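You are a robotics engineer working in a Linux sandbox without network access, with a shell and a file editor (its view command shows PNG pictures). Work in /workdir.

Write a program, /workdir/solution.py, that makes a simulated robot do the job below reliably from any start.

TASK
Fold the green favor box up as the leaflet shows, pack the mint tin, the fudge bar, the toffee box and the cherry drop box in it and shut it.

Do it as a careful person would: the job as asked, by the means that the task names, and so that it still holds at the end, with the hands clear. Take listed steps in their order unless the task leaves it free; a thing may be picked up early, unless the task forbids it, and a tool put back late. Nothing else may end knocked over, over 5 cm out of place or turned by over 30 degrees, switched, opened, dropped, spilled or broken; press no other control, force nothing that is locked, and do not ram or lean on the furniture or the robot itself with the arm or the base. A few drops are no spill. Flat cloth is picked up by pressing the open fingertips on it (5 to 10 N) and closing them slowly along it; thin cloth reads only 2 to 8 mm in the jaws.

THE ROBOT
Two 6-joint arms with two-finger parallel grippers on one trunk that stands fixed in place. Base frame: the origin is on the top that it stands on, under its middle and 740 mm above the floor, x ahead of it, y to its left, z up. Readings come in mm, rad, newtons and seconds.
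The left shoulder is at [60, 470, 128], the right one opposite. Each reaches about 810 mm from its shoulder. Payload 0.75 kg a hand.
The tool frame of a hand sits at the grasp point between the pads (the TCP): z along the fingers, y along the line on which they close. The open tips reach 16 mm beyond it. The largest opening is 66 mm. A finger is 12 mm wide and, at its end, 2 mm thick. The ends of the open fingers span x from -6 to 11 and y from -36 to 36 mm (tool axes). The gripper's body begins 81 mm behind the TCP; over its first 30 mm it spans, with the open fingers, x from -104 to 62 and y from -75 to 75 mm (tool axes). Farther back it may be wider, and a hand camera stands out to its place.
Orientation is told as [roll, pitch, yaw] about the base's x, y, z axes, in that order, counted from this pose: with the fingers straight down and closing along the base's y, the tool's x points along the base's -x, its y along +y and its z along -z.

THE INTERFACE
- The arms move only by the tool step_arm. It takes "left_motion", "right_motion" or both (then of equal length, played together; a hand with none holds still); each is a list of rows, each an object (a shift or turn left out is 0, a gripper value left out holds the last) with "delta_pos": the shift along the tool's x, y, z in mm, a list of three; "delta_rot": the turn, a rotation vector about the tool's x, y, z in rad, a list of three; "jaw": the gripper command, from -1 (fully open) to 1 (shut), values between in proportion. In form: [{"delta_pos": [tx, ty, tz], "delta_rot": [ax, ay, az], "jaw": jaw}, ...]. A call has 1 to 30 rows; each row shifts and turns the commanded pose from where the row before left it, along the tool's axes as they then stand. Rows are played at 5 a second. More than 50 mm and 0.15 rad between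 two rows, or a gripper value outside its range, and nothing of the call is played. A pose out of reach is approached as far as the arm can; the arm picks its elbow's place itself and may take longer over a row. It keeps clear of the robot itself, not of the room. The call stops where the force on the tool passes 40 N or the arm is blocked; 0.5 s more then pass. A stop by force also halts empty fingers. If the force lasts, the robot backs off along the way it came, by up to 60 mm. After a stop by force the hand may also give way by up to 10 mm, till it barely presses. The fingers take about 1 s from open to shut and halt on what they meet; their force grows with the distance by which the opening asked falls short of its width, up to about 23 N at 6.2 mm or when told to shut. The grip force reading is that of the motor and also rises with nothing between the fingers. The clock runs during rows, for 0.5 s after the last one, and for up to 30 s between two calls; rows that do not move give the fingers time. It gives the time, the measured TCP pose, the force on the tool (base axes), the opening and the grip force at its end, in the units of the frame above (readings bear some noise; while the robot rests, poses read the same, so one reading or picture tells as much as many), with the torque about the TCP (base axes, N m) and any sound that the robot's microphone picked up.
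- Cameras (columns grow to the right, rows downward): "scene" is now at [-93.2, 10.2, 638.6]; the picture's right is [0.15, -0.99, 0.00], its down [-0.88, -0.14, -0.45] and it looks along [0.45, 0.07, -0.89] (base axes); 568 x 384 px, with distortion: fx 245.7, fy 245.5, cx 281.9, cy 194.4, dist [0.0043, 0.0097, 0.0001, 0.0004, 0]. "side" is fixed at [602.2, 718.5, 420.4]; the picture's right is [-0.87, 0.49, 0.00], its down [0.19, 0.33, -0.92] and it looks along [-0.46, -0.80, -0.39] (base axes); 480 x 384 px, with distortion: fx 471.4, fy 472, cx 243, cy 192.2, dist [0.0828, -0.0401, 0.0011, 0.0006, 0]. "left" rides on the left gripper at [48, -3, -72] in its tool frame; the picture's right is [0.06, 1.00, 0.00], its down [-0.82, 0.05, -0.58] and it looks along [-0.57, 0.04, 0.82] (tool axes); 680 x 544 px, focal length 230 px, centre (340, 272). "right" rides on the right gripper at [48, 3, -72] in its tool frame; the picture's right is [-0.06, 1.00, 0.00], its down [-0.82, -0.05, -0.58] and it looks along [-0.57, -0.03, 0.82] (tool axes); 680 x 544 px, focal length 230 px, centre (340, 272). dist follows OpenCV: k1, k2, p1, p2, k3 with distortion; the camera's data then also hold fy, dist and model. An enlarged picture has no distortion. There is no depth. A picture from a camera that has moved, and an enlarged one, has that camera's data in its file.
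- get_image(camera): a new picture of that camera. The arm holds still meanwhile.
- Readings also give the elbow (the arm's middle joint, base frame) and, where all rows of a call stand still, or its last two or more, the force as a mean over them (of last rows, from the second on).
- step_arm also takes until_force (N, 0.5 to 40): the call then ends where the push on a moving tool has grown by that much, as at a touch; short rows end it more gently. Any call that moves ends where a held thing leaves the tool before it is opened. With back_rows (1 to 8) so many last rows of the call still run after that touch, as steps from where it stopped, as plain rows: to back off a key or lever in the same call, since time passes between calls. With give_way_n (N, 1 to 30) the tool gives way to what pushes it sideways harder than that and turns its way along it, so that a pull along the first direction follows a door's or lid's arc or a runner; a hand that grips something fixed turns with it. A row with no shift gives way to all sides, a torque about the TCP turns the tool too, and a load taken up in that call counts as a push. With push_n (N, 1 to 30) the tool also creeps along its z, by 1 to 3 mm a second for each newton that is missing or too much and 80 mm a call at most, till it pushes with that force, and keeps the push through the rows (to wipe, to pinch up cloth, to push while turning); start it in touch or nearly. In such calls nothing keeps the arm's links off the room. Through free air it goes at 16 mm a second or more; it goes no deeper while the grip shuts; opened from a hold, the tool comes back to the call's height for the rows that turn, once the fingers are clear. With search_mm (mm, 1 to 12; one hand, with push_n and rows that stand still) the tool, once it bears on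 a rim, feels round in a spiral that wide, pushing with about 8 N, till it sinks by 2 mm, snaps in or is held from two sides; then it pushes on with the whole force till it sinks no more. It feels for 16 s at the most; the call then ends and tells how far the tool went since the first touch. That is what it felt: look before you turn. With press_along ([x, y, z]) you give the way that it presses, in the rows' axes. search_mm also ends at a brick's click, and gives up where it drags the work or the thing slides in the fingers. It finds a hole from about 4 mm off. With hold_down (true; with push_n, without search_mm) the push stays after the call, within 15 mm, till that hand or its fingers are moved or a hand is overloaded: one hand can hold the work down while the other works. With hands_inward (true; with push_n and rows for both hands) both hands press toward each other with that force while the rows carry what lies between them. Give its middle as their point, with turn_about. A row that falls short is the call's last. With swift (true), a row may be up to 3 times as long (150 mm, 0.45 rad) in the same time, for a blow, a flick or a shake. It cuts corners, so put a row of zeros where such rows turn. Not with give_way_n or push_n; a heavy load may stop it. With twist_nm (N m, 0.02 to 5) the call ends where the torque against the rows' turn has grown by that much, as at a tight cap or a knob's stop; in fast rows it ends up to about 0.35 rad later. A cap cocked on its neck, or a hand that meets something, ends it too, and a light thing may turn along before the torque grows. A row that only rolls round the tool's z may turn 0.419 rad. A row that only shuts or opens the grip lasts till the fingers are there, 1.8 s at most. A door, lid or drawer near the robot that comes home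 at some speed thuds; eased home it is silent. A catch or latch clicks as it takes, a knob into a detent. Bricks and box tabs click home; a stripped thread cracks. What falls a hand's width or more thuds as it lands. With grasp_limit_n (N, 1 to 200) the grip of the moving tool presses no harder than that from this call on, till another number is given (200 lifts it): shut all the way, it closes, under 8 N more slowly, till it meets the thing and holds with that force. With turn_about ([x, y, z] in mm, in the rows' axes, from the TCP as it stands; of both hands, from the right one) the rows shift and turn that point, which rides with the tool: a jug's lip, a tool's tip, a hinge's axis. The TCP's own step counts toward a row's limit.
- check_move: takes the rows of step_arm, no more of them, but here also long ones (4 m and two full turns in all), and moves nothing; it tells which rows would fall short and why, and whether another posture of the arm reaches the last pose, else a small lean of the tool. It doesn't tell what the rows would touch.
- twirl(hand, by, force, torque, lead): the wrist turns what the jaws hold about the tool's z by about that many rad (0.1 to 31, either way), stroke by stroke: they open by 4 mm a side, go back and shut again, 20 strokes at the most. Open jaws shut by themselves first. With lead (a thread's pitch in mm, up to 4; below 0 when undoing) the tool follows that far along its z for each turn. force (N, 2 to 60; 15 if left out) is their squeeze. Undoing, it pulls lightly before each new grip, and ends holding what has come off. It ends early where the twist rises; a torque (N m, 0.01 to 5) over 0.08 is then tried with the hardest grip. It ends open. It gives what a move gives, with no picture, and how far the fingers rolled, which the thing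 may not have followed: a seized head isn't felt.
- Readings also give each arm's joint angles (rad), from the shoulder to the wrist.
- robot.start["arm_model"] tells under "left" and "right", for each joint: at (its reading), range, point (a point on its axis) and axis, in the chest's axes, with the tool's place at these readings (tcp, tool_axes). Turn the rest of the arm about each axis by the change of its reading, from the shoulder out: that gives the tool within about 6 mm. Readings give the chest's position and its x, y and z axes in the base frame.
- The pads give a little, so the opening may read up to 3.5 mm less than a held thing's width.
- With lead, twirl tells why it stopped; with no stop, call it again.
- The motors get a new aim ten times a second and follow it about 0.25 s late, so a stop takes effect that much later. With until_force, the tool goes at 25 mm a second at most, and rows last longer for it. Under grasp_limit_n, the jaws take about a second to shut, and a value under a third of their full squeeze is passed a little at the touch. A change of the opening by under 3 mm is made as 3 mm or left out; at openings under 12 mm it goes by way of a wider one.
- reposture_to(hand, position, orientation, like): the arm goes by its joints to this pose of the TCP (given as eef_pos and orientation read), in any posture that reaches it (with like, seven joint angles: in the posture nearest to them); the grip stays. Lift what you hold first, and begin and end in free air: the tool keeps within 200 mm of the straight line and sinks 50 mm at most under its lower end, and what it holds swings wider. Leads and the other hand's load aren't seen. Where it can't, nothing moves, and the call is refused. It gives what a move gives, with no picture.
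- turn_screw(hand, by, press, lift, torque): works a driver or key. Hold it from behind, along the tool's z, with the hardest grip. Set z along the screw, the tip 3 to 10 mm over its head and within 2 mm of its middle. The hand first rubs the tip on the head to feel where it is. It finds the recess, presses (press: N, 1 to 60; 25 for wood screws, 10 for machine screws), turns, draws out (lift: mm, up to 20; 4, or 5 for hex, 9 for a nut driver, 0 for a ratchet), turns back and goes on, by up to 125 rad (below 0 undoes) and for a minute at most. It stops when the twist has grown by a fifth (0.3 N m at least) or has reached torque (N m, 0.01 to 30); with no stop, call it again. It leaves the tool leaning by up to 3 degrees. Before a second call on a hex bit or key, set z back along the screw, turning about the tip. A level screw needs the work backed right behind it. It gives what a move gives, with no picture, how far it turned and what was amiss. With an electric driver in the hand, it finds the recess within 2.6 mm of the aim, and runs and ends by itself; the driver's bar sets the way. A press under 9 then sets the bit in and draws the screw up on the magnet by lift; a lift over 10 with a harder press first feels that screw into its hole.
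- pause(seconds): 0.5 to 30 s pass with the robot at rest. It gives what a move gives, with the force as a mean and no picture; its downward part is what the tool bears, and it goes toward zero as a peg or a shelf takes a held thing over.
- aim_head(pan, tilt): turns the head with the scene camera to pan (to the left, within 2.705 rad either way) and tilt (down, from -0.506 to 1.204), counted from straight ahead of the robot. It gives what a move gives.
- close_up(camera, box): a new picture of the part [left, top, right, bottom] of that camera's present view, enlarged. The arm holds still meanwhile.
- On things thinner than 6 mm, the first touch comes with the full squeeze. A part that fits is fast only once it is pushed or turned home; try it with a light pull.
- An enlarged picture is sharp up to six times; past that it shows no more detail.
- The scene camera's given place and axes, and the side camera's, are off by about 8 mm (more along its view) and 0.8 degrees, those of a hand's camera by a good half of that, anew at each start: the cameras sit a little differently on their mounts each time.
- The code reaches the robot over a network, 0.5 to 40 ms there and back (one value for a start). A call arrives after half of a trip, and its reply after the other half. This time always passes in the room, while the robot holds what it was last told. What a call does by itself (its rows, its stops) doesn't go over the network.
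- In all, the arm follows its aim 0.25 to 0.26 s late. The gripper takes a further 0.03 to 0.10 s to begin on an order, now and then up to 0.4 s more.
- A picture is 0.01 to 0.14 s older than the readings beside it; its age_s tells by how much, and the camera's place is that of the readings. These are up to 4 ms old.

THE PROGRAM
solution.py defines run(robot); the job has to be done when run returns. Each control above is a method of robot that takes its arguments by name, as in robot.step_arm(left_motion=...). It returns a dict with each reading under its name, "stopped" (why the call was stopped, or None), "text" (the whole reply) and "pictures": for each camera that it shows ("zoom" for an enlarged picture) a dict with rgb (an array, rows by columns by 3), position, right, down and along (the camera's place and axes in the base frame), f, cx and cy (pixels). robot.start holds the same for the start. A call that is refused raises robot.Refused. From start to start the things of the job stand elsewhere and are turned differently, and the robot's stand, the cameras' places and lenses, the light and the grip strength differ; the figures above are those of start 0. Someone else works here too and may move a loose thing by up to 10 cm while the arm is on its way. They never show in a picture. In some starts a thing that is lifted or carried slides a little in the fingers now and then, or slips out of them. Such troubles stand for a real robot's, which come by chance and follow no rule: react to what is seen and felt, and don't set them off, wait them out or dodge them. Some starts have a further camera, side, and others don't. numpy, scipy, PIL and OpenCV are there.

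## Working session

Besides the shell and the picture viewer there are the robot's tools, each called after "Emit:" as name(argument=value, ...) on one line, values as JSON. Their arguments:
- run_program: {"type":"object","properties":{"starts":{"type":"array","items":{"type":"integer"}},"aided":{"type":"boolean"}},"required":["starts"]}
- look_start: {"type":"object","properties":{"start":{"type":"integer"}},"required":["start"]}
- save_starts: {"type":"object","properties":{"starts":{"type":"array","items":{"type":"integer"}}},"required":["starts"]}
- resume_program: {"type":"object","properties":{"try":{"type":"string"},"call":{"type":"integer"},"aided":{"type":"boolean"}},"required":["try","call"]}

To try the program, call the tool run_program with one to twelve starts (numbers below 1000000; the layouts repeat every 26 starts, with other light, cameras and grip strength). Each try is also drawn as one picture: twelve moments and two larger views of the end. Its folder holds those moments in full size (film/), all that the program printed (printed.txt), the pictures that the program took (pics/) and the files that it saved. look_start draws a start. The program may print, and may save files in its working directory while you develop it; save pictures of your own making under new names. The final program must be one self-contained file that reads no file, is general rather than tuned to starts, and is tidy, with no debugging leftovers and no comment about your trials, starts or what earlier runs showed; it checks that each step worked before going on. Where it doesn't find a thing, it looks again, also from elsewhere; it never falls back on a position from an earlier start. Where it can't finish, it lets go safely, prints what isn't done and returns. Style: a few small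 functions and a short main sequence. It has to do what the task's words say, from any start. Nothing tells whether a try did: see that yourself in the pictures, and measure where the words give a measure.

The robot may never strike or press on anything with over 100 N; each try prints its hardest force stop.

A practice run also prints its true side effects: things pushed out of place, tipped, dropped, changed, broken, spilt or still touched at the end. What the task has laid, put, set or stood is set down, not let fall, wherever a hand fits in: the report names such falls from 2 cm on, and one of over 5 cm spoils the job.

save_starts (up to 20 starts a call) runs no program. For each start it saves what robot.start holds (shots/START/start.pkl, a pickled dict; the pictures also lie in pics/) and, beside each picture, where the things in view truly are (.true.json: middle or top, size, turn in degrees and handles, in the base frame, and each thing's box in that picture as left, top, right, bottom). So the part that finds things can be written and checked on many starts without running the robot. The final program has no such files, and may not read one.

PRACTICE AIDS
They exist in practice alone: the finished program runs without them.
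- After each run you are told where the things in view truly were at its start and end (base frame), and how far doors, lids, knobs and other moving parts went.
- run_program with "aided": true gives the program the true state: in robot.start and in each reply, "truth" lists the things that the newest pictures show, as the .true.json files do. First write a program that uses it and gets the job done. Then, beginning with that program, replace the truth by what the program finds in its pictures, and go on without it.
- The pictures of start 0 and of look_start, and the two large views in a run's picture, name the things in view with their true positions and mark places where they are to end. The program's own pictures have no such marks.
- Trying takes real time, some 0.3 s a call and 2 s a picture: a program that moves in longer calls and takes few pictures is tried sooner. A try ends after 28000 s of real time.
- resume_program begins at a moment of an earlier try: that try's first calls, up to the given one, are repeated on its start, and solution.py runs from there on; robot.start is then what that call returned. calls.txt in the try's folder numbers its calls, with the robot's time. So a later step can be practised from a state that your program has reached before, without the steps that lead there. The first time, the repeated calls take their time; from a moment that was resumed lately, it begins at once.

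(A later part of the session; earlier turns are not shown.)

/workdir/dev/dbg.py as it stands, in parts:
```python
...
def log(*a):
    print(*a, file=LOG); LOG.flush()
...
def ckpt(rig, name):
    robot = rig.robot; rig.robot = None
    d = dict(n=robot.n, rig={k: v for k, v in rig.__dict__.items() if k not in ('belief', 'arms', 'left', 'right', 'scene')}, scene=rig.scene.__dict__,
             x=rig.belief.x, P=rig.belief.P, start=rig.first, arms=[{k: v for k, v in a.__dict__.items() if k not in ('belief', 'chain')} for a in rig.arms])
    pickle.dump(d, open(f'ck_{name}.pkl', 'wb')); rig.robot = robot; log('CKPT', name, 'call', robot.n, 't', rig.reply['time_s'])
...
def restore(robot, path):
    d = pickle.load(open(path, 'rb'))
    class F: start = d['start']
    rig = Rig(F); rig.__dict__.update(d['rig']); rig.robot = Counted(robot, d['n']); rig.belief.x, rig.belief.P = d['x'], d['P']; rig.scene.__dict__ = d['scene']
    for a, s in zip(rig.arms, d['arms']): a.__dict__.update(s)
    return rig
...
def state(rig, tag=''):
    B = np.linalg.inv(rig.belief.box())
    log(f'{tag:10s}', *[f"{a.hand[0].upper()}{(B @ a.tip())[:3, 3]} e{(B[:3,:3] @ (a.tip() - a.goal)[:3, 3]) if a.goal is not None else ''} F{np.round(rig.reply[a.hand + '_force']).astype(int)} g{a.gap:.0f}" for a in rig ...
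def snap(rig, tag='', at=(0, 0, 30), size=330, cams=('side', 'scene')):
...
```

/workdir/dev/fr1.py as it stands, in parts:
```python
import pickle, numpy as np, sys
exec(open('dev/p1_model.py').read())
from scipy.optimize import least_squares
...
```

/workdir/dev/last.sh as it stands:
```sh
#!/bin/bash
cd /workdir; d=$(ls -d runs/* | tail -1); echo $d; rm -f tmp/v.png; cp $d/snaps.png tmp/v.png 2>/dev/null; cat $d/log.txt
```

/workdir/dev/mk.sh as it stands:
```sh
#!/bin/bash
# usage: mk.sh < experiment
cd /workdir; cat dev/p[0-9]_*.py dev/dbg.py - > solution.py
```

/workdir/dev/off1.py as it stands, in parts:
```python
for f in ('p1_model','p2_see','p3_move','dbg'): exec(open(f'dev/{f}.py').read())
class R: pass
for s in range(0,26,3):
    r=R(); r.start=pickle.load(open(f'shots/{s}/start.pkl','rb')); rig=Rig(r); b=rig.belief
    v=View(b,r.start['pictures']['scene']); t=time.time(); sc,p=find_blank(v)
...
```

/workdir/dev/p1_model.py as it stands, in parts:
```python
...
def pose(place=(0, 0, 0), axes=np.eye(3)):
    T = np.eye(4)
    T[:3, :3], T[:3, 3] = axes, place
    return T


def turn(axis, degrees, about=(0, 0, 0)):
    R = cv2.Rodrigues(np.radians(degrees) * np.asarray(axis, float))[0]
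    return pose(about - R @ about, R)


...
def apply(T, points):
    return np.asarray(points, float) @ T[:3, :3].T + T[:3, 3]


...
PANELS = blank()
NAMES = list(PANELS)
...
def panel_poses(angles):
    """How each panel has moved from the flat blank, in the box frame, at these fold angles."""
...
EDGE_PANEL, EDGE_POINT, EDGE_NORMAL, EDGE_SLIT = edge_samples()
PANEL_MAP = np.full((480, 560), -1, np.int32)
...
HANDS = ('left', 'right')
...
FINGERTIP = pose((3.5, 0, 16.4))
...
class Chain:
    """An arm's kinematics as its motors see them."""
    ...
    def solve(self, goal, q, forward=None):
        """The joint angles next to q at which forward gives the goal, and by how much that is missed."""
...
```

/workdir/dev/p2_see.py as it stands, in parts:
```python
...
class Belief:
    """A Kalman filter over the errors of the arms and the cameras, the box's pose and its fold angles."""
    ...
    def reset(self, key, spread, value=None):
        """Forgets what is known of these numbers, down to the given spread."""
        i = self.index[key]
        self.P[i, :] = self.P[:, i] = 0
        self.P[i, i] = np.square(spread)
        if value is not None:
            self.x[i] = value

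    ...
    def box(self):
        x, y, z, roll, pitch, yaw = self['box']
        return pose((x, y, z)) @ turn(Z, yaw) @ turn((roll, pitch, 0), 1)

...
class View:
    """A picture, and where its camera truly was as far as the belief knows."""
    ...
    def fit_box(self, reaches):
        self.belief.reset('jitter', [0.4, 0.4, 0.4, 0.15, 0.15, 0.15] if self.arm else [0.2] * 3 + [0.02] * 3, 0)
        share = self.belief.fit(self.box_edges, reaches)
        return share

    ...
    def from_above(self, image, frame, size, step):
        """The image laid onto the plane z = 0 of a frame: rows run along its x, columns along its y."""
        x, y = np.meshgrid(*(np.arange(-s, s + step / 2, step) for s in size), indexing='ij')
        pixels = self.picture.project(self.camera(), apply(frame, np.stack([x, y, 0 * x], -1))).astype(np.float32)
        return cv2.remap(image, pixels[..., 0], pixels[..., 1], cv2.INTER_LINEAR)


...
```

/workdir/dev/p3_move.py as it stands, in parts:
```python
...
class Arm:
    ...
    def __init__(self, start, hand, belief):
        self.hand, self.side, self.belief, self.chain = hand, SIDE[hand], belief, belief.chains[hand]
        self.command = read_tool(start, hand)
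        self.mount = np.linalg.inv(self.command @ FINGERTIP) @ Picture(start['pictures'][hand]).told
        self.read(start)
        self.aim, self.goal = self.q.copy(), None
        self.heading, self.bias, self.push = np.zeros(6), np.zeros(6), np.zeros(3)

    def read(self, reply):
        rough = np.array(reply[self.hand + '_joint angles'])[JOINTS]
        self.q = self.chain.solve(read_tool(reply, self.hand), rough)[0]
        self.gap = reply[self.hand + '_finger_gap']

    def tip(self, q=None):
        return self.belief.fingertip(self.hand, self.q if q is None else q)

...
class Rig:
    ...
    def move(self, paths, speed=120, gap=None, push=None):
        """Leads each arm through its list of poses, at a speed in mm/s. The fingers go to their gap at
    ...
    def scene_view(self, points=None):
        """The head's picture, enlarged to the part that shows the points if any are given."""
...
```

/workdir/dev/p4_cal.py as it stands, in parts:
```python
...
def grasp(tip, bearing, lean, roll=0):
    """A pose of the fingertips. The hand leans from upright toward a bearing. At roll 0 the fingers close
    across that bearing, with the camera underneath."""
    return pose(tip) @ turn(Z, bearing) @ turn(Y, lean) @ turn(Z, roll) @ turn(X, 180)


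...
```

```bash
cd /workdir; dev/mk.sh <<'E'
def experiment(robot):
    rig = restore(robot, '/workdir/runs/010_start24/ck_cal.pkl'); L, R = rig.arms
    B = rig.belief.box(); V = lambda v: B[:3, :3] @ np.array(v, float)
    hold = lambda z, x=-10: B @ grasp((x, 10, z), 135, 35, 0)
    rig.move({L: [hold(40)], R: [B @ grasp((120, -100, 80), -50, 40)]}, gap={R: 0})
    rig.move({L: [hold(5)]}, push={L: (0, 0, -4)}, speed=40); state(rig, 'hold')
    rig.move({L: [hold(5, 45)]}, push={L: (0, 0, -4)}, speed=40); state(rig, 'drag')
    rig.belief.x[rig.belief.index['box'][:2]] += V((55, 0, 0))[:2]
    rig.belief.reset('box', [10, 10, .01, .01, .01, 3])
    log(rig.scene_view(apply(rig.belief.box(), EDGE_POINT)).fit_box((20, 12, 8, 4, 2)), rig.belief['box'])
    B = rig.belief.box()
    rig.move({L: [L.goal]}, push={L: (0, 0, -8)}, speed=40)
    ckpt(rig, 'over')
    def fin(r, a, y=-30): return B @ grasp((54 + r * np.cos(np.radians(a)), y, 1.5 + r * np.sin(np.radians(a))), -45, 50, 0)
    rig.move({R: [fin(80, 10), fin(75, -12)]}); snap(rig, 'out', (100, -20, 10), 150, ('side',))
    rig.move({R: [fin(48, -17)]}, speed=40); snap(rig, 'under', (100, -20, 10), 150, ('side',))
    last = -17
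    for a in (5, 20, 45, 70, 90, 105, 120):
        rig.move({R: [fin(46, b) for b in np.linspace(last, a, 4)[1:]]}, speed=40); 
        if a in (20, 90, 120): snap(rig, f'a{a}', (80, -20, 20), 150, ('side',))
        else: state(rig, f'a{a}')
        last = max(-17, a - 45)
        rig.move({R: [fin(46, b) for b in np.linspace(a, last, 4)[1:]]}, speed=60); state(rig, '  back')
    rig.robot.pause(seconds=10); state(rig, '10s')
    rig.robot.pause(seconds=30); snap(rig, '40s', (80, -20, 20), 250, ('side',))
E
```

```text
(no output)
```

Emit:
resume_program(try="010_start24", call=20, aided=true)

```text
start 24: the program ran to its end; ended at 95 s after 29 calls; force stops 0; side effects: favour box is still touched; favour box front is still touched; picture: runs/014_start24/film.png
truly, at the start (base frame, mm): green favor box middle [223.0, -11.0, 2.0], turned 93.0 degrees; mint tin middle [26.0, -306.0, 9.0], turned 116.0 degrees; green favor box inside top [219.0, -11.0, 3.0], turned 93.0 degrees; fudge bar middle [167.0, -274.0, 9.0], turned -66.0 degrees; toffee box middle [62.0, 231.0, 9.0], turned -8.0 degrees; cherry drop box middle [72.0, 339.0, 9.0], turned 111.0 degrees; green favor box left front ear middle [308.0, -120.0, 2.0], turned to -0.0 degrees (shut 90.0, open 0.0); green favor box right front ear middle [296.0, 107.0, 2.0], turned to -0.0 degrees (shut 90.0, open 0.0); green favor box left outer wall middle [230.0, -131.0, 2.0], turned to -0.0 degrees (shut 90.0, open 0.0); green favor box left wall top middle [231.0, -161.0, 2.0], turned to 0.0 degrees (shut 90.0, open 0.0); green favor box left inner wall middle [233.0, -190.0, 2.0], turned to 0.0 degrees (shut 90.0, open 0.0); green favor box right outer wall middle [216.0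, 109.0, 2.0], turned to -0.0 degrees (shut 90.0, open 0.0); green favor box right wall top middle [215.0, 139.0, 2.0], turned to 0.0 degrees (shut 90.0, open 0.0); green favor box front wall middle [303.0, -7.0, 2.0], turned to 0.0 degrees (shut 90.0, open 0.0); green favor box right inner wall middle [213.0, 168.0, 2.0], turned to 0.0 degrees (shut 90.0, open 0.0); green favor box left back ear middle [150.0, -129.0, 2.0], turned to 0.0 degrees (shut 90.0, open 0.0)
truly, at the end (base frame, mm): green favor box middle [267.0, -22.0, 2.0], turned 89.0 degrees; mint tin middle [26.0, -306.0, 9.0], turned 116.0 degrees; green favor box inside top [263.0, -22.0, 3.0], turned 89.0 degrees; fudge bar middle [167.0, -274.0, 9.0], turned -66.0 degrees; toffee box middle [62.0, 231.0, 9.0], turned -8.0 degrees; cherry drop box middle [72.0, 339.0, 9.0], turned 111.0 degrees; green favor box front wall middle [329.0, -23.0, 26.0], turned to 71.8 degrees (shut 90.0, open 0.0); green favor box back wall middle [186.0, -21.0, 2.0], turned to 0.0 degrees (shut 90.0, open 0.0); green favor box left front ear middle [328.0, -136.0, 25.0], turned to 0.0 degrees (shut 90.0, open 0.0); green favor box right outer wall middle [268.0, 98.0, 2.0], turned to 0.1 degrees (shut 90.0, open 0.0); green favor box right front ear middle [330.0, 91.0, 25.0], turned to 0.0 degrees (shut 90.0, open 0.0); green favor box right back ear middle [189.0, 92.0, 2.0], turned to 0.0 degrees (shut 90.0, open 0.0); green favor box right wall top middle [269.0, 128.0, 2.0], turned to -0.0 degrees (shut 90.0, open 0.0); green favor box left outer wall middle [266.0, -142.0, 2.0], turned to 0.0 degrees (shut 90.0, open 0.0); green favor box left wall top middle [265.0, -172.0, 2.0], turned to 0.0 degrees (shut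 90.0, open 0.0); green favor box lid middle [107.0, -20.0, 2.0], turned to -0.0 degrees (shut 90.0, open 0.0)
truly, parts that move: green favor box left front ear turns from 90 (shut) to 0 (open) degrees: -0 at the start, -0 to -0 on the way, 0 at the end; green favor box right front ear turns from 90 (shut) to 0 (open) degrees: -0 at the start, -0 to -0 on the way, 0 at the end; green favor box left outer wall turns from 90 (shut) to 0 (open) degrees: -0 at the start, -0 to 0.1 on the way, 0 at the end; green favor box left wall top turns from 90 (shut) to 0 (open) degrees: 0 at the start, 0 to 0 on the way, 0 at the end; green favor box left inner wall turns from 90 (shut) to 0 (open) degrees: 0 at the start, 0 to 0 on the way, 0 at the end; green favor box right outer wall turns from 90 (shut) to 0 (open) degrees: -0 at the start, -0 to 0.2 on the way, 0.1 at the end; green favor box right wall top turns from 90 (shut) to 0 (open) degrees: 0 at the start, 0 to 0 on the way, -0 at the end; green favor box front wall turns from 90 (shut) to 0 (open) degrees: 0 at the start, 0 to 114.6 on the way, 71.8 at the end
```

```bash
cd /workdir; dev/last.sh
```

```text
runs/014_start24
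hold       L[-10.7  11.9   5.7] e[-0.7  1.9  0.7] F[-2  0 15] g66 R[119.7 -99.3  79. ] e[-0.3  0.7 -1. ] F[-7 -5 -1] g0 | box[224.0, -13.0, 2.0]y3t0
drag       L[40.6  7.4  6.4] e[-4.4 -2.6  1.4] F[-6  5  9] g66 R[120.1 -99.1  79.2] e[ 0.1  0.9 -0.8] F[-6 -4 -1] g0 | box[269.0, -20.0, 2.0]y2t0
0.7525 [270.1 -22.9   0.   -0.    0.    0.9]
CKPT over call 25 t 29.0
out        L[-4.4 19.1  6.1] e[-3.2 -2.3  1.1] F[-4  0 12] g66 R[126.5 -29.1 -14.8] e[-0.8  0.9 -0.7] F[2 0 2] g0 | box[270.0, -21.0, 2.0]y2t0
under      L[-5.1 18.8  6.2] e[-3.9 -2.6  1.2] F[-5 -1 13] g66 R[106.3 -32.9 -19.2] e[ 6.4 -2.9 -6.6] F[18  7 -4] g0 | box[268.0, -21.0, 2.0]y0t0 front=3
a5         L[-5.7 18.5  6.2] e[-4.5 -2.9  1.2] F[-4  2 15] g66 R[103.5 -34.9  -8.5] e[  3.7  -4.9 -14. ] F[ 5  1 -8] g0 | box[267.0, -21.0, 2.0]y0t0 front=14
  back     L[-5.6 18.6  6.2] e[-4.4 -2.8  1.2] F[-4  1 13] g66 R[105.2 -34.  -13.6] e[ 7.2 -4.  -1.7] F[10  0  1] g0 | box[267.0, -21.0, 2.0]y0t0 front=6
a20        L[-5.8 18.4  6.2] e[-4.6 -3.   1.2] F[-5 -1 14] g66 R[101.4 -35.    2.7] e[  4.2  -5.  -14.6] F[13  5 -7] g0 | box[267.0, -22.0, 2.0]y0t0 front=22
  back     L[-5.8 18.4  6.1] e[-4.6 -3.   1.1] F[-4  1 13] g66 R[105.2 -33.6 -12.8] e[ 7.2 -3.6 -0.8] F[ 9 -2  4] g0 | box[267.0, -22.0, 2.0]y0t0 front=1
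a45        L[-6.  18.3  6.2] e[-4.8 -3.1  1.2] F[-4  0 12] g66 R[ 91.6 -33.5  22.9] e[  5.1  -3.5 -11.1] F[14  8 -4] g0 | box[266.0, -22.0, 2.0]y-1t0 front=43
  back     L[-5.9 18.3  6.2] e[-4.7 -3.1  1.2] F[-4  0 13] g66 R[102.9 -29.5  -0.7] e[ 2.9  0.5 -2.2] F[-6 -4  2] g0 | box[266.0, -22.0, 2.0]y-1t0 front=17
a70        L[-5.9 18.2  6.2] e[-4.7 -3.2  1.2] F[-4  1 14] g66 R[ 71.6 -30.9  34.3] e[  1.9  -0.9 -10.4] F[12  8 -5] g0 | box[266.0, -22.0, 2.0]y-1t0 front=69
  back     L[-5.9 18.2  6.1] e[-4.7 -3.2  1.1] F[-5  0 13] g66 R[ 97.4 -32.2  19.6] e[ 1.7 -2.2 -1.4] F[-8 -7  1] g0 | box[266.0, -22.0, 2.0]y-1t0 front=33
a90        L[-5.9 18.2  6.1] e[-4.7 -3.2  1.1] F[-4  1 14] g66 R[ 59.7 -30.9  42.7] e[ 5.7 -0.9 -4.8] F[12  7  0] g0 | box[266.0, -22.0, 2.0]y-1t0 front=85
  back     L[-5.9 18.2  6.1] e[-4.7 -3.2  1.1] F[-4  0 15] g66 R[ 87.8 -31.4  32.2] e[ 1.3 -1.4 -1.9] F[-7 -5  2] g0 | box[266.0, -22.0, 2.0]y-1t0 front=50
a105       L[-5.9 18.2  6.1] e[-4.7 -3.2  1.1] F[-4  0 14] g66 R[ 46.3 -30.4  42.3] e[ 4.2 -0.4 -3.6] F[11  6  0] g0 | box[266.0, -22.0, 2.0]y-1t0 front=101
  back     L[-5.8 18.2  6.1] e[-4.6 -3.2  1.1] F[-5 -1 14] g66 R[ 76.7 -32.2  40.6] e[-0.3 -2.2 -0.7] F[-6 -6  1] g0 | box[266.0, -22.0, 2.0]y-1t0 front=65
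a120       L[-5.8 18.3  6.1] e[-4.6 -3.1  1.1] F[-4  1 14] g66 R[ 36.9 -30.   36.9] e[ 5.9  0.  -4.4] F[11  5  1] g0 | box[266.0, -22.0, 2.0]y-1t0 front=115
  back     L[-5.8 18.3  6.1] e[-4.6 -3.1  1.1] F[-5  0 13] g66 R[ 69.2 -30.7  42.6] e[ 3.3 -0.7 -3.4] F[-7 -6  1] g0 | box[266.0, -22.0, 2.0]y-1t0 front=74
10s        L[-5.8 18.3  6.1] e[-4.6 -3.1  1.1] F[-5  0 13] g66 R[ 69.2 -30.7  42.6] e[ 3.3 -0.7 -3.4] F[-7 -6  1] g0 | box[267.0, -22.0, 2.0]y-1t0 front=72
40s        L[-5.8 18.3  6.1] e[-4.6 -3.1  1.1] F[-5  0 13] g66 R[ 69.2 -30.7  42.6] e[ 3.3 -0.7 -3.4] F[-7 -6  1] g0 | box[267.0, -22.0, 2.0]y-1t0 front=72
```

View /workdir/tmp/v.png

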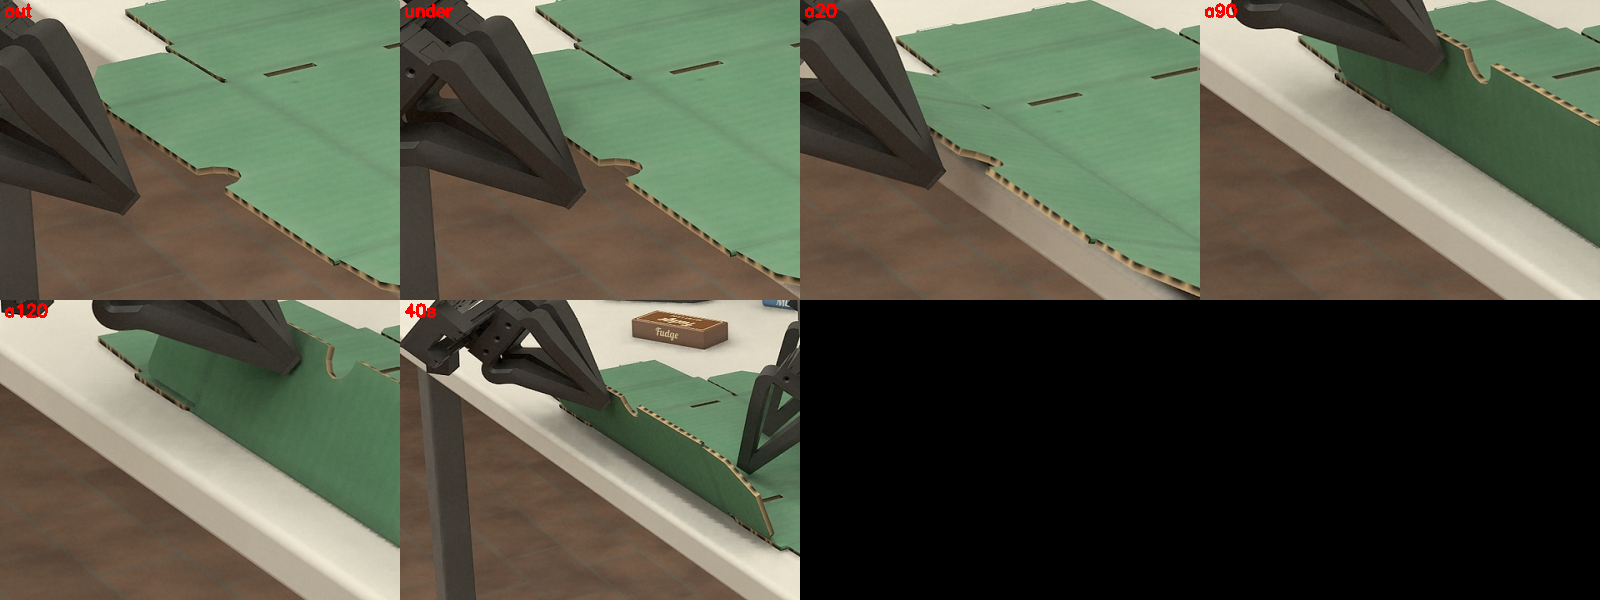

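```bash
cd /workdir; tail -8 runs/014_start24/calls.txt | cut -c1-200
```

```text
42 49.5 s step_arm
43 50.7 s step_arm
44 52.4 s step_arm
45 52.5 s close_up
46 53.6 s step_arm
47 64.2 s pause
48 94.7 s pause
49 94.7 s close_up
```

```bash
cd /workdir; dev/mk.sh <<'E'
def experiment(robot):
    rig = restore(robot, '/workdir/runs/014_start24/ck_over.pkl'); L, R = rig.arms
    B = rig.belief.box(); V = lambda v: B[:3, :3] @ np.array(v, float)
    hold = lambda z, x=-10: B @ grasp((x, 40, z), 120, 40, 0)
    rig.move({L: [L.goal @ pose((0, 0, -15)), hold(20, -45), hold(5, -45)]}); rig.move({L: [L.goal]}, push={L: (0, 0, -9)})
    def fin(r, a, y=-40): return B @ grasp((54 + r * np.cos(np.radians(a)), y, 1.5 + r * np.sin(np.radians(a))), -50, 50 - max(0, a - 90) * 0.2, 0)
    rig.move({R: [fin(80, 10), fin(75, -12)]})
    rig.move({R: [fin(50, -17)]}, speed=40)
    def ang(): return [t['now'] for t in rig.robot.last['truth'] if t['name'].endswith('front wall')]
    def arc(a, b, sp=60): rig.move({R: [fin(46, c) for c in np.linspace(a, b, 2 + int(abs(a - b) / 12))[1:]]}, speed=sp)
    last = -17
    for a, wait in ((40, 0), (70, 0), (100, 0), (125, 0), (125, 10), (150, 0), (150, 0), (168, 0), (168, 20)):
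        arc(last, a); m = ang(); e = (R.tip() - R.goal)[:3, 3]; F = rig.reply['right_force']
        if wait: rig.robot.pause(seconds=wait)
        last = max(-12, a - 110)
        arc(a, last, 100); r = ang(); rig.robot.pause(seconds=5); r2 = ang()
        log(a, wait, m, e, F, 'finger at', last, 'rest', r, r2)
    rig.robot.pause(seconds=30); snap(rig, '30s', (80, -20, 20), 250, ('side',))
    rig.robot.pause(seconds=30); state(rig, '60s'); ckpt(rig, 'front')
E
```

```text
(no output)
```

Emit:
resume_program(try="014_start24", call=25, aided=true)

```text
start 24: the program ran to its end; ended at 222 s after 36 calls; force stops 0; side effects: favour box is still touched; favour box back is still touched; picture: runs/015_start24/film.png
truly, at the start (base frame, mm): green favor box middle [223.0, -11.0, 2.0], turned 93.0 degrees; mint tin middle [26.0, -306.0, 9.0], turned 116.0 degrees; green favor box inside top [219.0, -11.0, 3.0], turned 93.0 degrees; fudge bar middle [167.0, -274.0, 9.0], turned -66.0 degrees; toffee box middle [62.0, 231.0, 9.0], turned -8.0 degrees; cherry drop box middle [72.0, 339.0, 9.0], turned 111.0 degrees; green favor box left front ear middle [308.0, -120.0, 2.0], turned to -0.0 degrees (shut 90.0, open 0.0); green favor box right front ear middle [296.0, 107.0, 2.0], turned to -0.0 degrees (shut 90.0, open 0.0); green favor box left outer wall middle [230.0, -131.0, 2.0], turned to -0.0 degrees (shut 90.0, open 0.0); green favor box left wall top middle [231.0, -161.0, 2.0], turned to 0.0 degrees (shut 90.0, open 0.0); green favor box left inner wall middle [233.0, -190.0, 2.0], turned to 0.0 degrees (shut 90.0, open 0.0); green favor box right outer wall middle [216.0, 109.0, 2.0], turned to -0.0 degrees (shut 90.0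, open 0.0); green favor box right wall top middle [215.0, 139.0, 2.0], turned to 0.0 degrees (shut 90.0, open 0.0); green favor box front wall middle [303.0, -7.0, 2.0], turned to 0.0 degrees (shut 90.0, open 0.0); green favor box right inner wall middle [213.0, 168.0, 2.0], turned to 0.0 degrees (shut 90.0, open 0.0); green favor box left back ear middle [150.0, -129.0, 2.0], turned to 0.0 degrees (shut 90.0, open 0.0)
truly, at the end (base frame, mm): green favor box middle [262.0, -18.0, 2.0], turned 88.0 degrees; mint tin middle [26.0, -306.0, 9.0], turned 116.0 degrees; green favor box inside top [258.0, -18.0, 3.0], turned 88.0 degrees; fudge bar middle [167.0, -274.0, 9.0], turned -66.0 degrees; toffee box middle [62.0, 231.0, 9.0], turned -8.0 degrees; cherry drop box middle [72.0, 339.0, 9.0], turned 111.0 degrees; green favor box back wall middle [181.0, -16.0, 2.0], turned to 0.0 degrees (shut 90.0, open 0.0); green favor box front wall middle [317.0, -19.0, 28.0], turned to 87.8 degrees (shut 90.0, open 0.0); green favor box left front ear middle [319.0, -132.0, 26.0], turned to -13.9 degrees (shut 90.0, open 0.0); green favor box right back ear middle [186.0, 98.0, 2.0], turned to 0.1 degrees (shut 90.0, open 0.0); green favor box right outer wall middle [265.0, 102.0, 2.0], turned to 0.1 degrees (shut 90.0, open 0.0); green favor box right wall top middle [266.0, 132.0, 2.0], turned to -0.0 degrees (shut 90.0, open 0.0); green favor box lid middle [102.0, -13.0, 2.0], turned to 0.0 degrees (shut 90.0, open 0.0); green favor box right lid wing middle [104.0, 88.0, 2.0], turned to 0.2 degrees (shut 90.0, open 0.0); green favor box right front ear middle [325.0, 93.0, 26.0], turned to -13.9 degrees (shut 90.0, open 0.0); green favor box left outer wall middle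 [258.0, -138.0, 2.0], turned to 0.0 degrees (shut 90.0, open 0.0)
truly, parts that move: green favor box left front ear turns from 90 (shut) to 0 (open) degrees: -0 at the start, -29.8 to -0 on the way, -13.9 at the end; green favor box right front ear turns from 90 (shut) to 0 (open) degrees: -0 at the start, -29.8 to -0 on the way, -13.9 at the end; green favor box left outer wall turns from 90 (shut) to 0 (open) degrees: -0 at the start, -0 to 0.1 on the way, 0 at the end; green favor box left wall top turns from 90 (shut) to 0 (open) degrees: 0 at the start, 0 to 0 on the way, -0 at the end; green favor box left inner wall turns from 90 (shut) to 0 (open) degrees: 0 at the start, 0 to 0 on the way, 0 at the end; green favor box right outer wall turns from 90 (shut) to 0 (open) degrees: -0 at the start, -0 to 0.3 on the way, 0.1 at the end; green favor box right wall top turns from 90 (shut) to 0 (open) degrees: 0 at the start, 0 to 0 on the way, -0 at the end; green favor box front wall turns from 90 (shut) to 0 (open) degrees: 0 at the start, 0 to 147.3 on the way, 87.8 at the end
```

```bash
cd /workdir; dev/last.sh
```

```text
runs/015_start24
40 0 [30.6] [  4.4  -6.  -13.8] [12.3, 3.2, -7.6] finger at -12 rest [9.6] [8.4]
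70 0 [59.6] [ 4.7 -2.3 -9.6] [11.8, 5.3, -3.7] finger at -12 rest [26.7] [26.7]
100 0 [89.1] [ 4.6 -1.2 -3.1] [11.8, 7.3, 0.3] finger at -10 rest [42.7] [42.7]
125 0 [111.7] [ 6.3  0.3 -1.7] [9.6, 5.2, 1.4] finger at 15 rest [54.8] [54.8]
125 10 [112.4] [ 5.4  0.7 -1.6] [9.1, 4.9, -0.2] finger at 15 rest [66.7] [66.7]
150 0 [134.5] [6.4 1.  3.7] [7.2, 2.3, 4.2] finger at 40 rest [70.9] [70.9]
150 0 [134.9] [ 5.1 -0.6  4.8] [7.5, 4.4, 3.0] finger at 40 rest [73.1] [73.1]
168 0 [140.3] [11.3  3.5 12.6] [7.8, -2.3, 21.0] finger at 58 rest [76.5] [76.5]
168 20 [140.5] [10.1  3.6 13.4] [7.7, -1.5, 20.4] finger at 58 rest [87.9] [87.9]
30s        L[-48.6  40.    6.5] e[-3.6 -0.   1.5] F[-1  1 15] g66 R[ 79.  -40.9  38.5] e[ 0.6 -0.9 -2. ] F[-8 -5  1] g0 | box[262.0, -18.0, 2.0]y-2t0 front=88 front ear-=-14 front ear+=-14
60s        L[-48.6  40.    6.5] e[-3.6 -0.   1.5] F[-1  1 15] g66 R[ 79.  -40.9  38.5] e[ 0.6 -0.9 -2. ] F[-8 -5  1] g0 | box[262.0, -18.0, 2.0]y-2t0 front=88 front ear-=-14 front ear+=-14
CKPT front call 61 t 154.9
```

```bash
cd /workdir; cat > dev/tab.py <<'E'
import pickle, json
for f in ('p1_model','p2_see'): exec(open(f'dev/{f}.py').read())
ims=[]
for s in range(26):
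    st=pickle.load(open(f'shots/{s}/start.pkl','rb'))
    b=Belief({h:Chain(st,h) for h in HANDS}); v=View(b,st['pictures']['scene'])
    im=v.from_above(v.picture.rgb,pose((200,0,0)),(300,560),4)[::-1,::-1,::-1].copy()
    for x in (0,200,400): cv2.line(im,(0,int((500-x)/4)),(280,int((500-x)/4)),(0,0,255),1)
    for y in (-300,0,300): cv2.line(im,(int((560-y)/4),0),(int((560-y)/4),150),(255,0,0),1)
    cv2.putText(im,str(s),(2,14),0,.5,(0,255,255),2); ims.append(im)
ims+= [0*ims[0]]*4
cv2.imwrite('tmp/v.png',np.vstack([np.hstack(ims[i:i+5]) for i in range(0,30,5)]))
E
rm -f tmp/v.png; python3 dev/tab.py
```

```text
(no output)
```

View /workdir/tmp/v.png

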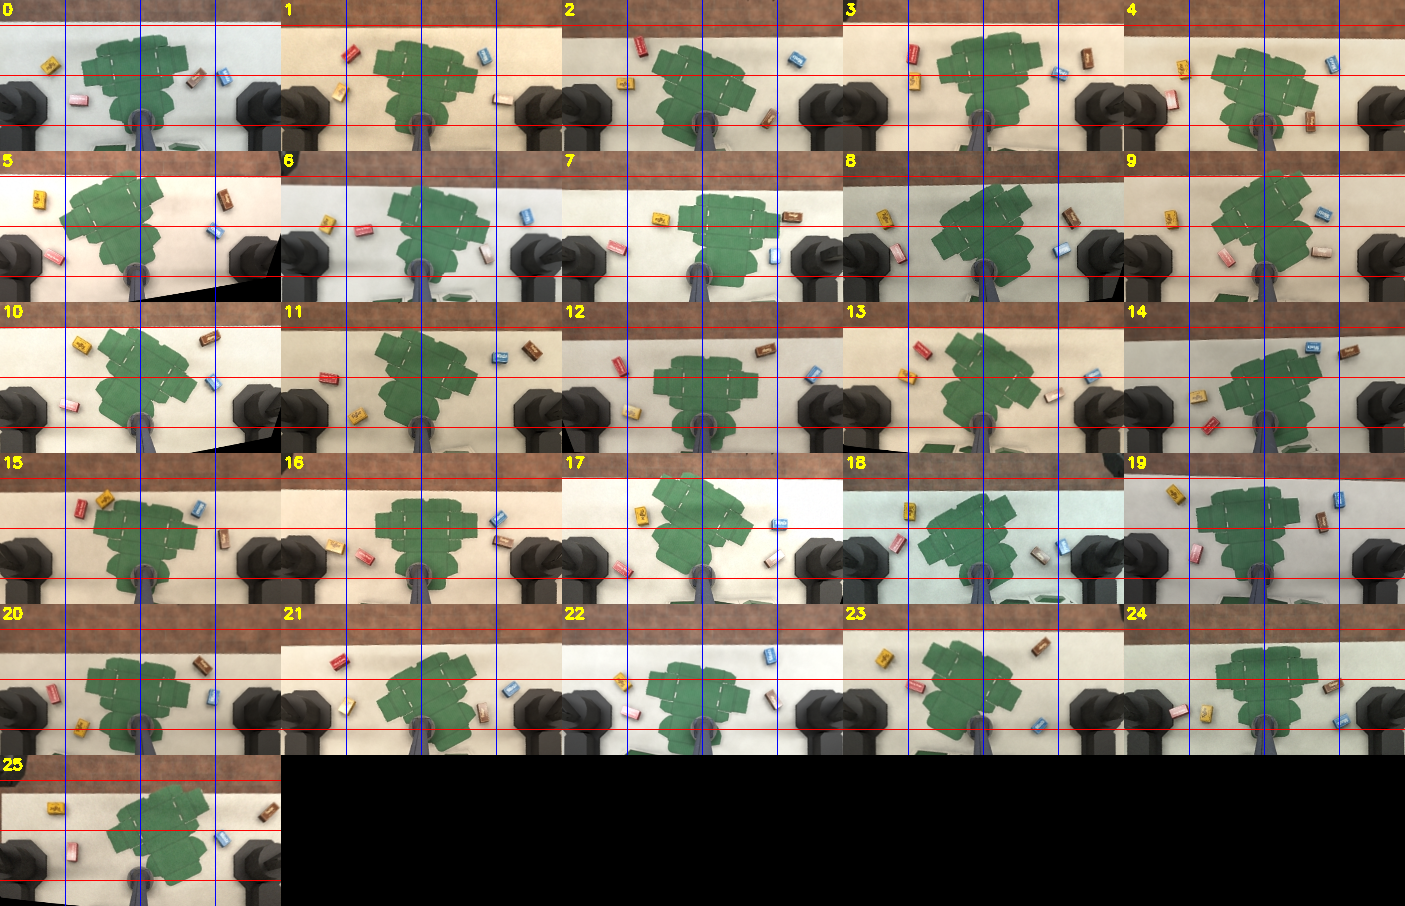

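```bash
cd /workdir; cat > dev/col.py <<'E'
import pickle, glob, itertools
for f in sorted(glob.glob('/workdir/dev/p[1-4]_*.py')): exec(open(f).read())
from scipy.spatial import ConvexHull
np.set_printoptions(precision=0, suppress=True, linewidth=200)
ST = pickle.load(open('/workdir/shots/24/start.pkl','rb')); CH = {h: Chain(ST,h) for h in HANDS}
def cube(x,y,z): return np.array(list(itertools.product(x,y,z)),float)
def parts(gap):
    P = {}
    for s,n in ((1,'f+'),(-1,'f-')):
        g = gap/2
        f = np.vstack([cube((-5.5,5.5),(g,g+2.5),(0,)), cube((-22,17.5),(g,g+24.5),(-50,))])
        P[n] = f*(1,s,1)
        P[n+'u'] = np.vstack([cube((-22,17.5),(g+2,g+24.5),(-50,)), cube((-27,24),(g+3,g+27),(-68,)), cube((-24,18),(g,g+27),(-95,))])*(1,s,1)
    P['rail'] = cube((-24,20),(-75,75),(-95,-119)); P['motor'] = cube((-30,30),(-38,38),(-119,-216))
    P['d405'] = np.vstack([cube((-107,-60),(-23,23),(-100,-145)), cube((-20,),(-23,23),(-115,-150))]); P['cam'] = cube((26,60),(-19,19),(-76,-110))
    return P
def hull(p): return ConvexHull(p).equations
def dist(p, eq): return (p @ eq[:,:3].T + eq[:,3]).max(1)
def surf(p):
    h = ConvexHull(p); out=[]
    for t in h.simplices:
        a,b,c = p[t]; n = max(2,int(max(np.linalg.norm(a-b),np.linalg.norm(a-c),np.linalg.norm(b-c))/7))
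        out += [a+(b-a)*i/n+(c-a)*j/n for i in range(n+1) for j in range(n+1-i)]
    return np.array(out)
_C = {}
def model(gap):
    if gap not in _C: _C[gap] = {n:(hull(p),surf(p),p) for n,p in parts(gap).items()}
    return _C[gap]
PP = {}
for k,n in enumerate(NAMES):
    r,c = np.nonzero(PANEL_MAP[::3,::3]==k); o=np.array(PANELS[n][3],float)
    e=np.vstack([np.linspace(a,b,2+int(np.linalg.norm(a-b)/2)) for a,b in zip(o,np.roll(o,-1,0))])
    q=np.vstack([np.c_[c*3-280,r*3-240],e]); PP[n]=np.c_[q,np.full(len(q),1.5)]
def ik(h, T):
    ch=CH[h]; best=None
    for r6 in (0,1.5,-1.5):
      for r4 in (0,):
        sh=ch.points[1]; d=T[:3,3]-216*T[:3,2]-sh
        q0=ch.rest.copy(); q0[3]=r4; q0[5]=r6
        q,m=ch.solve(T@np.linalg.inv(FINGERTIP),q0)
        marg=np.minimum(q-ch.range[:,0],ch.range[:,1]-q).min()
        sc=m*10+(0 if marg>0.05 else 100)+abs(q[3])+0.1*abs(q[5])+(50 if q[4]<0 else 0)
        if best is None or sc<best[0]: best=(sc,q,m,marg,np.linalg.norm(d))
    return best[1:]
def check(tag, ang, L=None, R=None, box=(270,0,0), lim=12, doik=True):
    B = pose((box[0],box[1],0))@turn(Z,box[2]); poses = panel_poses(ang); out=[]
    pts = {n: apply(poses[n],PP[n]) for n in NAMES}
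    for h,a in (('left',L),('right',R)):
        if a is None: continue
        T,gap = a; M=model(gap); I=np.linalg.inv(T); s=h[0].upper()+':'
        if doik:
            q,m,marg,reach = ik(h,B@T); s+=f'q{np.degrees(q)} r{reach:.0f}'+(' UNREACH' if m>1 else '')+(' LIMIT' if marg<0.05 else '')
        for n,(eq,sf,v) in M.items():
            z=apply(T,v)[:,2].min()
            if z<lim and n[0]!='f' or z<-0.5 or (z<4 and n[-1]=='u'): s+=f' {n}/table{z:.0f}'
            for pn,p in pts.items():
                if p[:,2].max()<4: continue
                d=dist(apply(I,p),eq).min()-1.5
                if d<lim: s+=f' {n}/{pn}:{d:.0f}'
            w=apply(B@T,sf); d=(np.hypot(w[:,0]-(30-0.2*w[:,2]),w[:,1])-np.where(w[:,2]<25,45,20)).min()
            if d<25: s+=f' {n}/pole{d:.0f}'
        out.append(s)
    if L is not None and R is not None:
        d,n=min((dist(apply(np.linalg.inv(L[0])@R[0],sf),eq).min(),a+'-'+b) for a,(eq,_,_) in model(L[1]).items() for b,(_,sf,_) in model(R[1]).items())
        out.append(f'hands {d:.0f} {n}')
    print(tag, ' | '.join(out))
def G(tip,bearing,lean,roll=0,gap=0,finger=0): return grasp(tip,bearing,lean,roll)@pose((0,-finger*gap/2,0)), gap
def cs(a): return np.cos(np.radians(a)), np.sin(np.radians(a))
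E
cat > tmp/c.py <<'E'
exec(open('/workdir/dev/col.py').read())
print(np.degrees(CH['left'].range).T)
def bk(a,r=45,o=3): c,s=cs(a); return (-54-r*c-o*s, 1.5+r*s-o*c)
def fr(a,r=45,o=3): x,z=bk(a,r,o); return -x,z
for a in (20,50,90,135):
    x,z=bk(a)
    check(f'back{a}',{'back':a},G((50,55,3),60,50,90),G((x,-75,z),-100,50,90))
for a in (0,45,90,135):
    x,z=fr(a)
    check(f'front{a}',{'back':85,'front':a},G((-15,70,3),85,45,0,30),G((x,20,z),-45,50,0))
E
python3 tmp/c.py
```

```text
[[-175. -104.    2. -175. -105. -175.]
 [ 175.   70.  178.  175.  126.  175.]]
back20 L:q[ 38.  34.  98.  62.  59. -31.] r438 rail/table7 | R:q[ 71.   8. 143. 161.  22. 101.] r248 f+/back:-5 f+/lid:-2 f+/back ear-:-4 f+/wing-:-5 f+u/back ear-:8 f+u/wing-:5 f-/back:-3 f-/lid:-3 f-/back ear-:5 f-/wing-:-1 | hands 132 f+-f-
back50 L:q[ 38.  34.  98.  62.  59. -31.] r438 rail/table7 | R:q[ 68.   5. 142. 150.  18. 111.] r255 f+/back:-6 f+/lid:0 f+/back ear-:-6 f+/wing-:-6 f+u/back ear-:10 f+u/wing-:-4 f-/back:-4 f-/lid:-5 f-/back ear-:3 f-/wing-:-6 f-u/lid:11 f-u/wing-:-3 rail/wing-:12 | hands 138 f+-f+
back90 L:q[ 38.  34.  98.  62.  59. -31.] r438 rail/table7 | R:q[ 63.   4. 139. 130.  17. 128.] r269 f+/back:-5 f+/lid:1 f+/back ear-:-5 f+/wing-:-2 f+u/back ear-:11 f+u/wing-:2 f-/back:-4 f-/lid:-5 f-/back ear-:2 f-/wing-:-9 f-u/lid:11 f-u/wing-:-14 rail/wing-:-2 | hands 138 f+-f+
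back135 L:q[ 38.  34.  98.  62.  59. -31.] r438 rail/table7 rail/lid:2 rail/tuck:-3 rail/wing+:1 cam/wing+:4 | R:q[ 57.   8. 136. 122.  21. 131.] r284 f+/back:-2 f+/lid:0 f+/back ear-:-1 f+/wing-:2 f-/back:-1 f-/lid:0 f-/back ear-:5 f-/wing-:2 cam/wing-:8 | hands 119 f+-f+
front0 L:q[  50.   17.  126.   87.   30. -122.] r325 f+/table-1 f-/table-1 f-/back:5 f-/lid:9 f-/back ear+:3 f-/wing+:3 f-u/back:4 f-u/lid:9 f-u/back ear+:4 f-u/wing+:4 rail/wing+:3 | R:q[  41.   57.   53.   51.   80. -108.] r566 f+/table-6 f-/table-6 cam/table1 | hands 83 f+-d405
front45 L:q[  50.   17.  126.   87.   30. -122.] r325 f+/table-1 f-/table-1 f-/back:5 f-/lid:9 f-/back ear+:3 f-/wing+:3 f-u/back:4 f-u/lid:9 f-u/back ear+:4 f-u/wing+:4 rail/wing+:3 | R:q[  42.   52.   56.   51.   80. -106.] r559 f+/front:-5 f+u/front:12 f-/front:-3 | hands 67 rail-f-
front90 L:q[  50.   17.  126.   87.   30. -122.] r325 f+/table-1 f-/table-1 f-/back:5 f-/lid:9 f-/back ear+:3 f-/wing+:3 f-u/back:4 f-u/lid:9 f-u/back ear+:4 f-u/wing+:4 rail/wing+:3 | R:q[  44.   45.   66.   52.   77. -107.] r538 f+/front:-2 f-/front:-0 | hands 50 f+u-f-
front135 L:q[  50.   17.  126.   87.   30. -122.] r325 f+/table-1 f+/front:-7 f+/front ear+:-7 f+u/front:7 f+u/front ear+:-9 f-/table-1 f-/back:5 f-/lid:9 f-/back ear+:3 f-/wing+:3 f-u/back:4 f-u/lid:9 f-u/back ear+:4 f-u/wing+:4 rail/wing+:3 | R:q[  47.   42.   75.   54.   72. -110.] r514 f+/front:-1 f-/front:0 | hands 43 d405-d405
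```

```bash
cd /workdir; cat > tmp/c.py <<'E'
exec(open('/workdir/dev/col.py').read())
def bk(a,r=45,o=3): c,s=cs(a); return (-54-r*c-o*s, 1.5+r*s-o*c)
def clear(A,ang,pn):
    T,gap=A; p=apply(np.linalg.inv(T)@panel_poses(ang)[pn],PP[pn])
    return min(dist(p,eq).min() for eq,_,_ in model(gap).values())-1.5
for bearing,lean,roll in ((-115,53,0),(-130,53,0),(-145,53,0),(-115,53,90),(-130,53,90),(-145,53,90)):
  for r,y in ((50,-84),(62,-80)):
    s=f'{bearing} {lean} {roll} r{r} y{y}: '
    for a in (25,40,55,70,90,135):
        x,z=bk(a,r,5); A=G((x,y,z),bearing,min(65,lean+max(0,z-15)*.4),roll)
        w=[next((f for f in range(0,91,5) if clear(A,{'back':a,n:f},n)>-1),99) for n in ('wing-','back ear-')]
        s+=f' {a}:{w[0]},{w[1]},{min(clear(A,{"back":a},n) for n in ("back","lid")):.0f}'
    print(s, np.degrees(ik('right',pose((270,0,0))@A[0])[0]))
E
python3 tmp/c.py
```

```text
-115 53 0 r50 y-84:  25:99,99,-4 40:45,99,-4 55:35,99,-3 70:25,0,-1 90:5,0,0 135:0,0,-1 [ 63.  10. 145.  -2. -38.   1.]
-115 53 0 r62 y-80:  25:99,0,-4 40:99,0,-3 55:99,0,-2 70:99,0,-2 90:5,0,-0 135:0,0,-0 [ 62.  10. 144.  -4. -39.   2.]
-130 53 0 r50 y-84:  25:99,99,-4 40:99,99,-3 55:25,0,-2 70:15,0,-1 90:0,0,0 135:0,0,-0 [  75.   11.  143. -145.   40.  163.]
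-130 53 0 r62 y-80:  25:99,0,-4 40:99,0,-3 55:99,0,-2 70:99,0,-2 90:0,0,0 135:0,0,0 [  74.   11.  142. -147.   41.  164.]
-145 53 0 r50 y-84:  25:99,99,-4 40:99,0,-3 55:15,0,-2 70:0,0,-1 90:0,0,1 135:0,0,0 [  84.   14.  137. -114.   47.  150.]
-145 53 0 r62 y-80:  25:99,0,-5 40:99,0,-3 55:99,0,-2 70:0,0,-1 90:0,0,0 135:0,0,1 [  82.   14.  136. -116.   48.  150.]
-115 53 90 r50 y-84:  25:60,99,-4 40:40,99,-4 55:30,99,-4 70:20,99,-3 90:5,0,-2 135:0,0,-1 [ 64.  11. 145.  -1. -39. -90.]
-115 53 90 r62 y-80:  25:99,0,-3 40:99,0,-2 55:99,0,-2 70:99,0,-2 90:99,0,-2 135:0,0,-0 [ 63.  11. 144.  -3. -40. -89.]
-130 53 90 r50 y-84:  25:99,99,-4 40:40,99,-4 55:25,99,-3 70:10,0,-1 90:0,0,-1 135:0,0,0 [  76.   12.  143. -144.   41.   74.]
-130 53 90 r62 y-80:  25:99,0,-5 40:99,0,-1 55:99,0,-1 70:30,0,-1 90:0,0,-0 135:0,0,1 [  74.   12.  142. -146.   42.   74.]
-145 53 90 r50 y-84:  25:99,99,-4 40:99,99,-3 55:15,99,-2 70:0,0,-1 90:0,0,-0 135:0,0,0 [  84.   15.  136. -114.   48.   61.]
-145 53 90 r62 y-80:  25:99,0,-5 40:99,0,-4 55:10,0,-0 70:0,0,-0 90:0,0,1 135:0,0,1 [  83.   15.  136. -115.   48.   61.]
```

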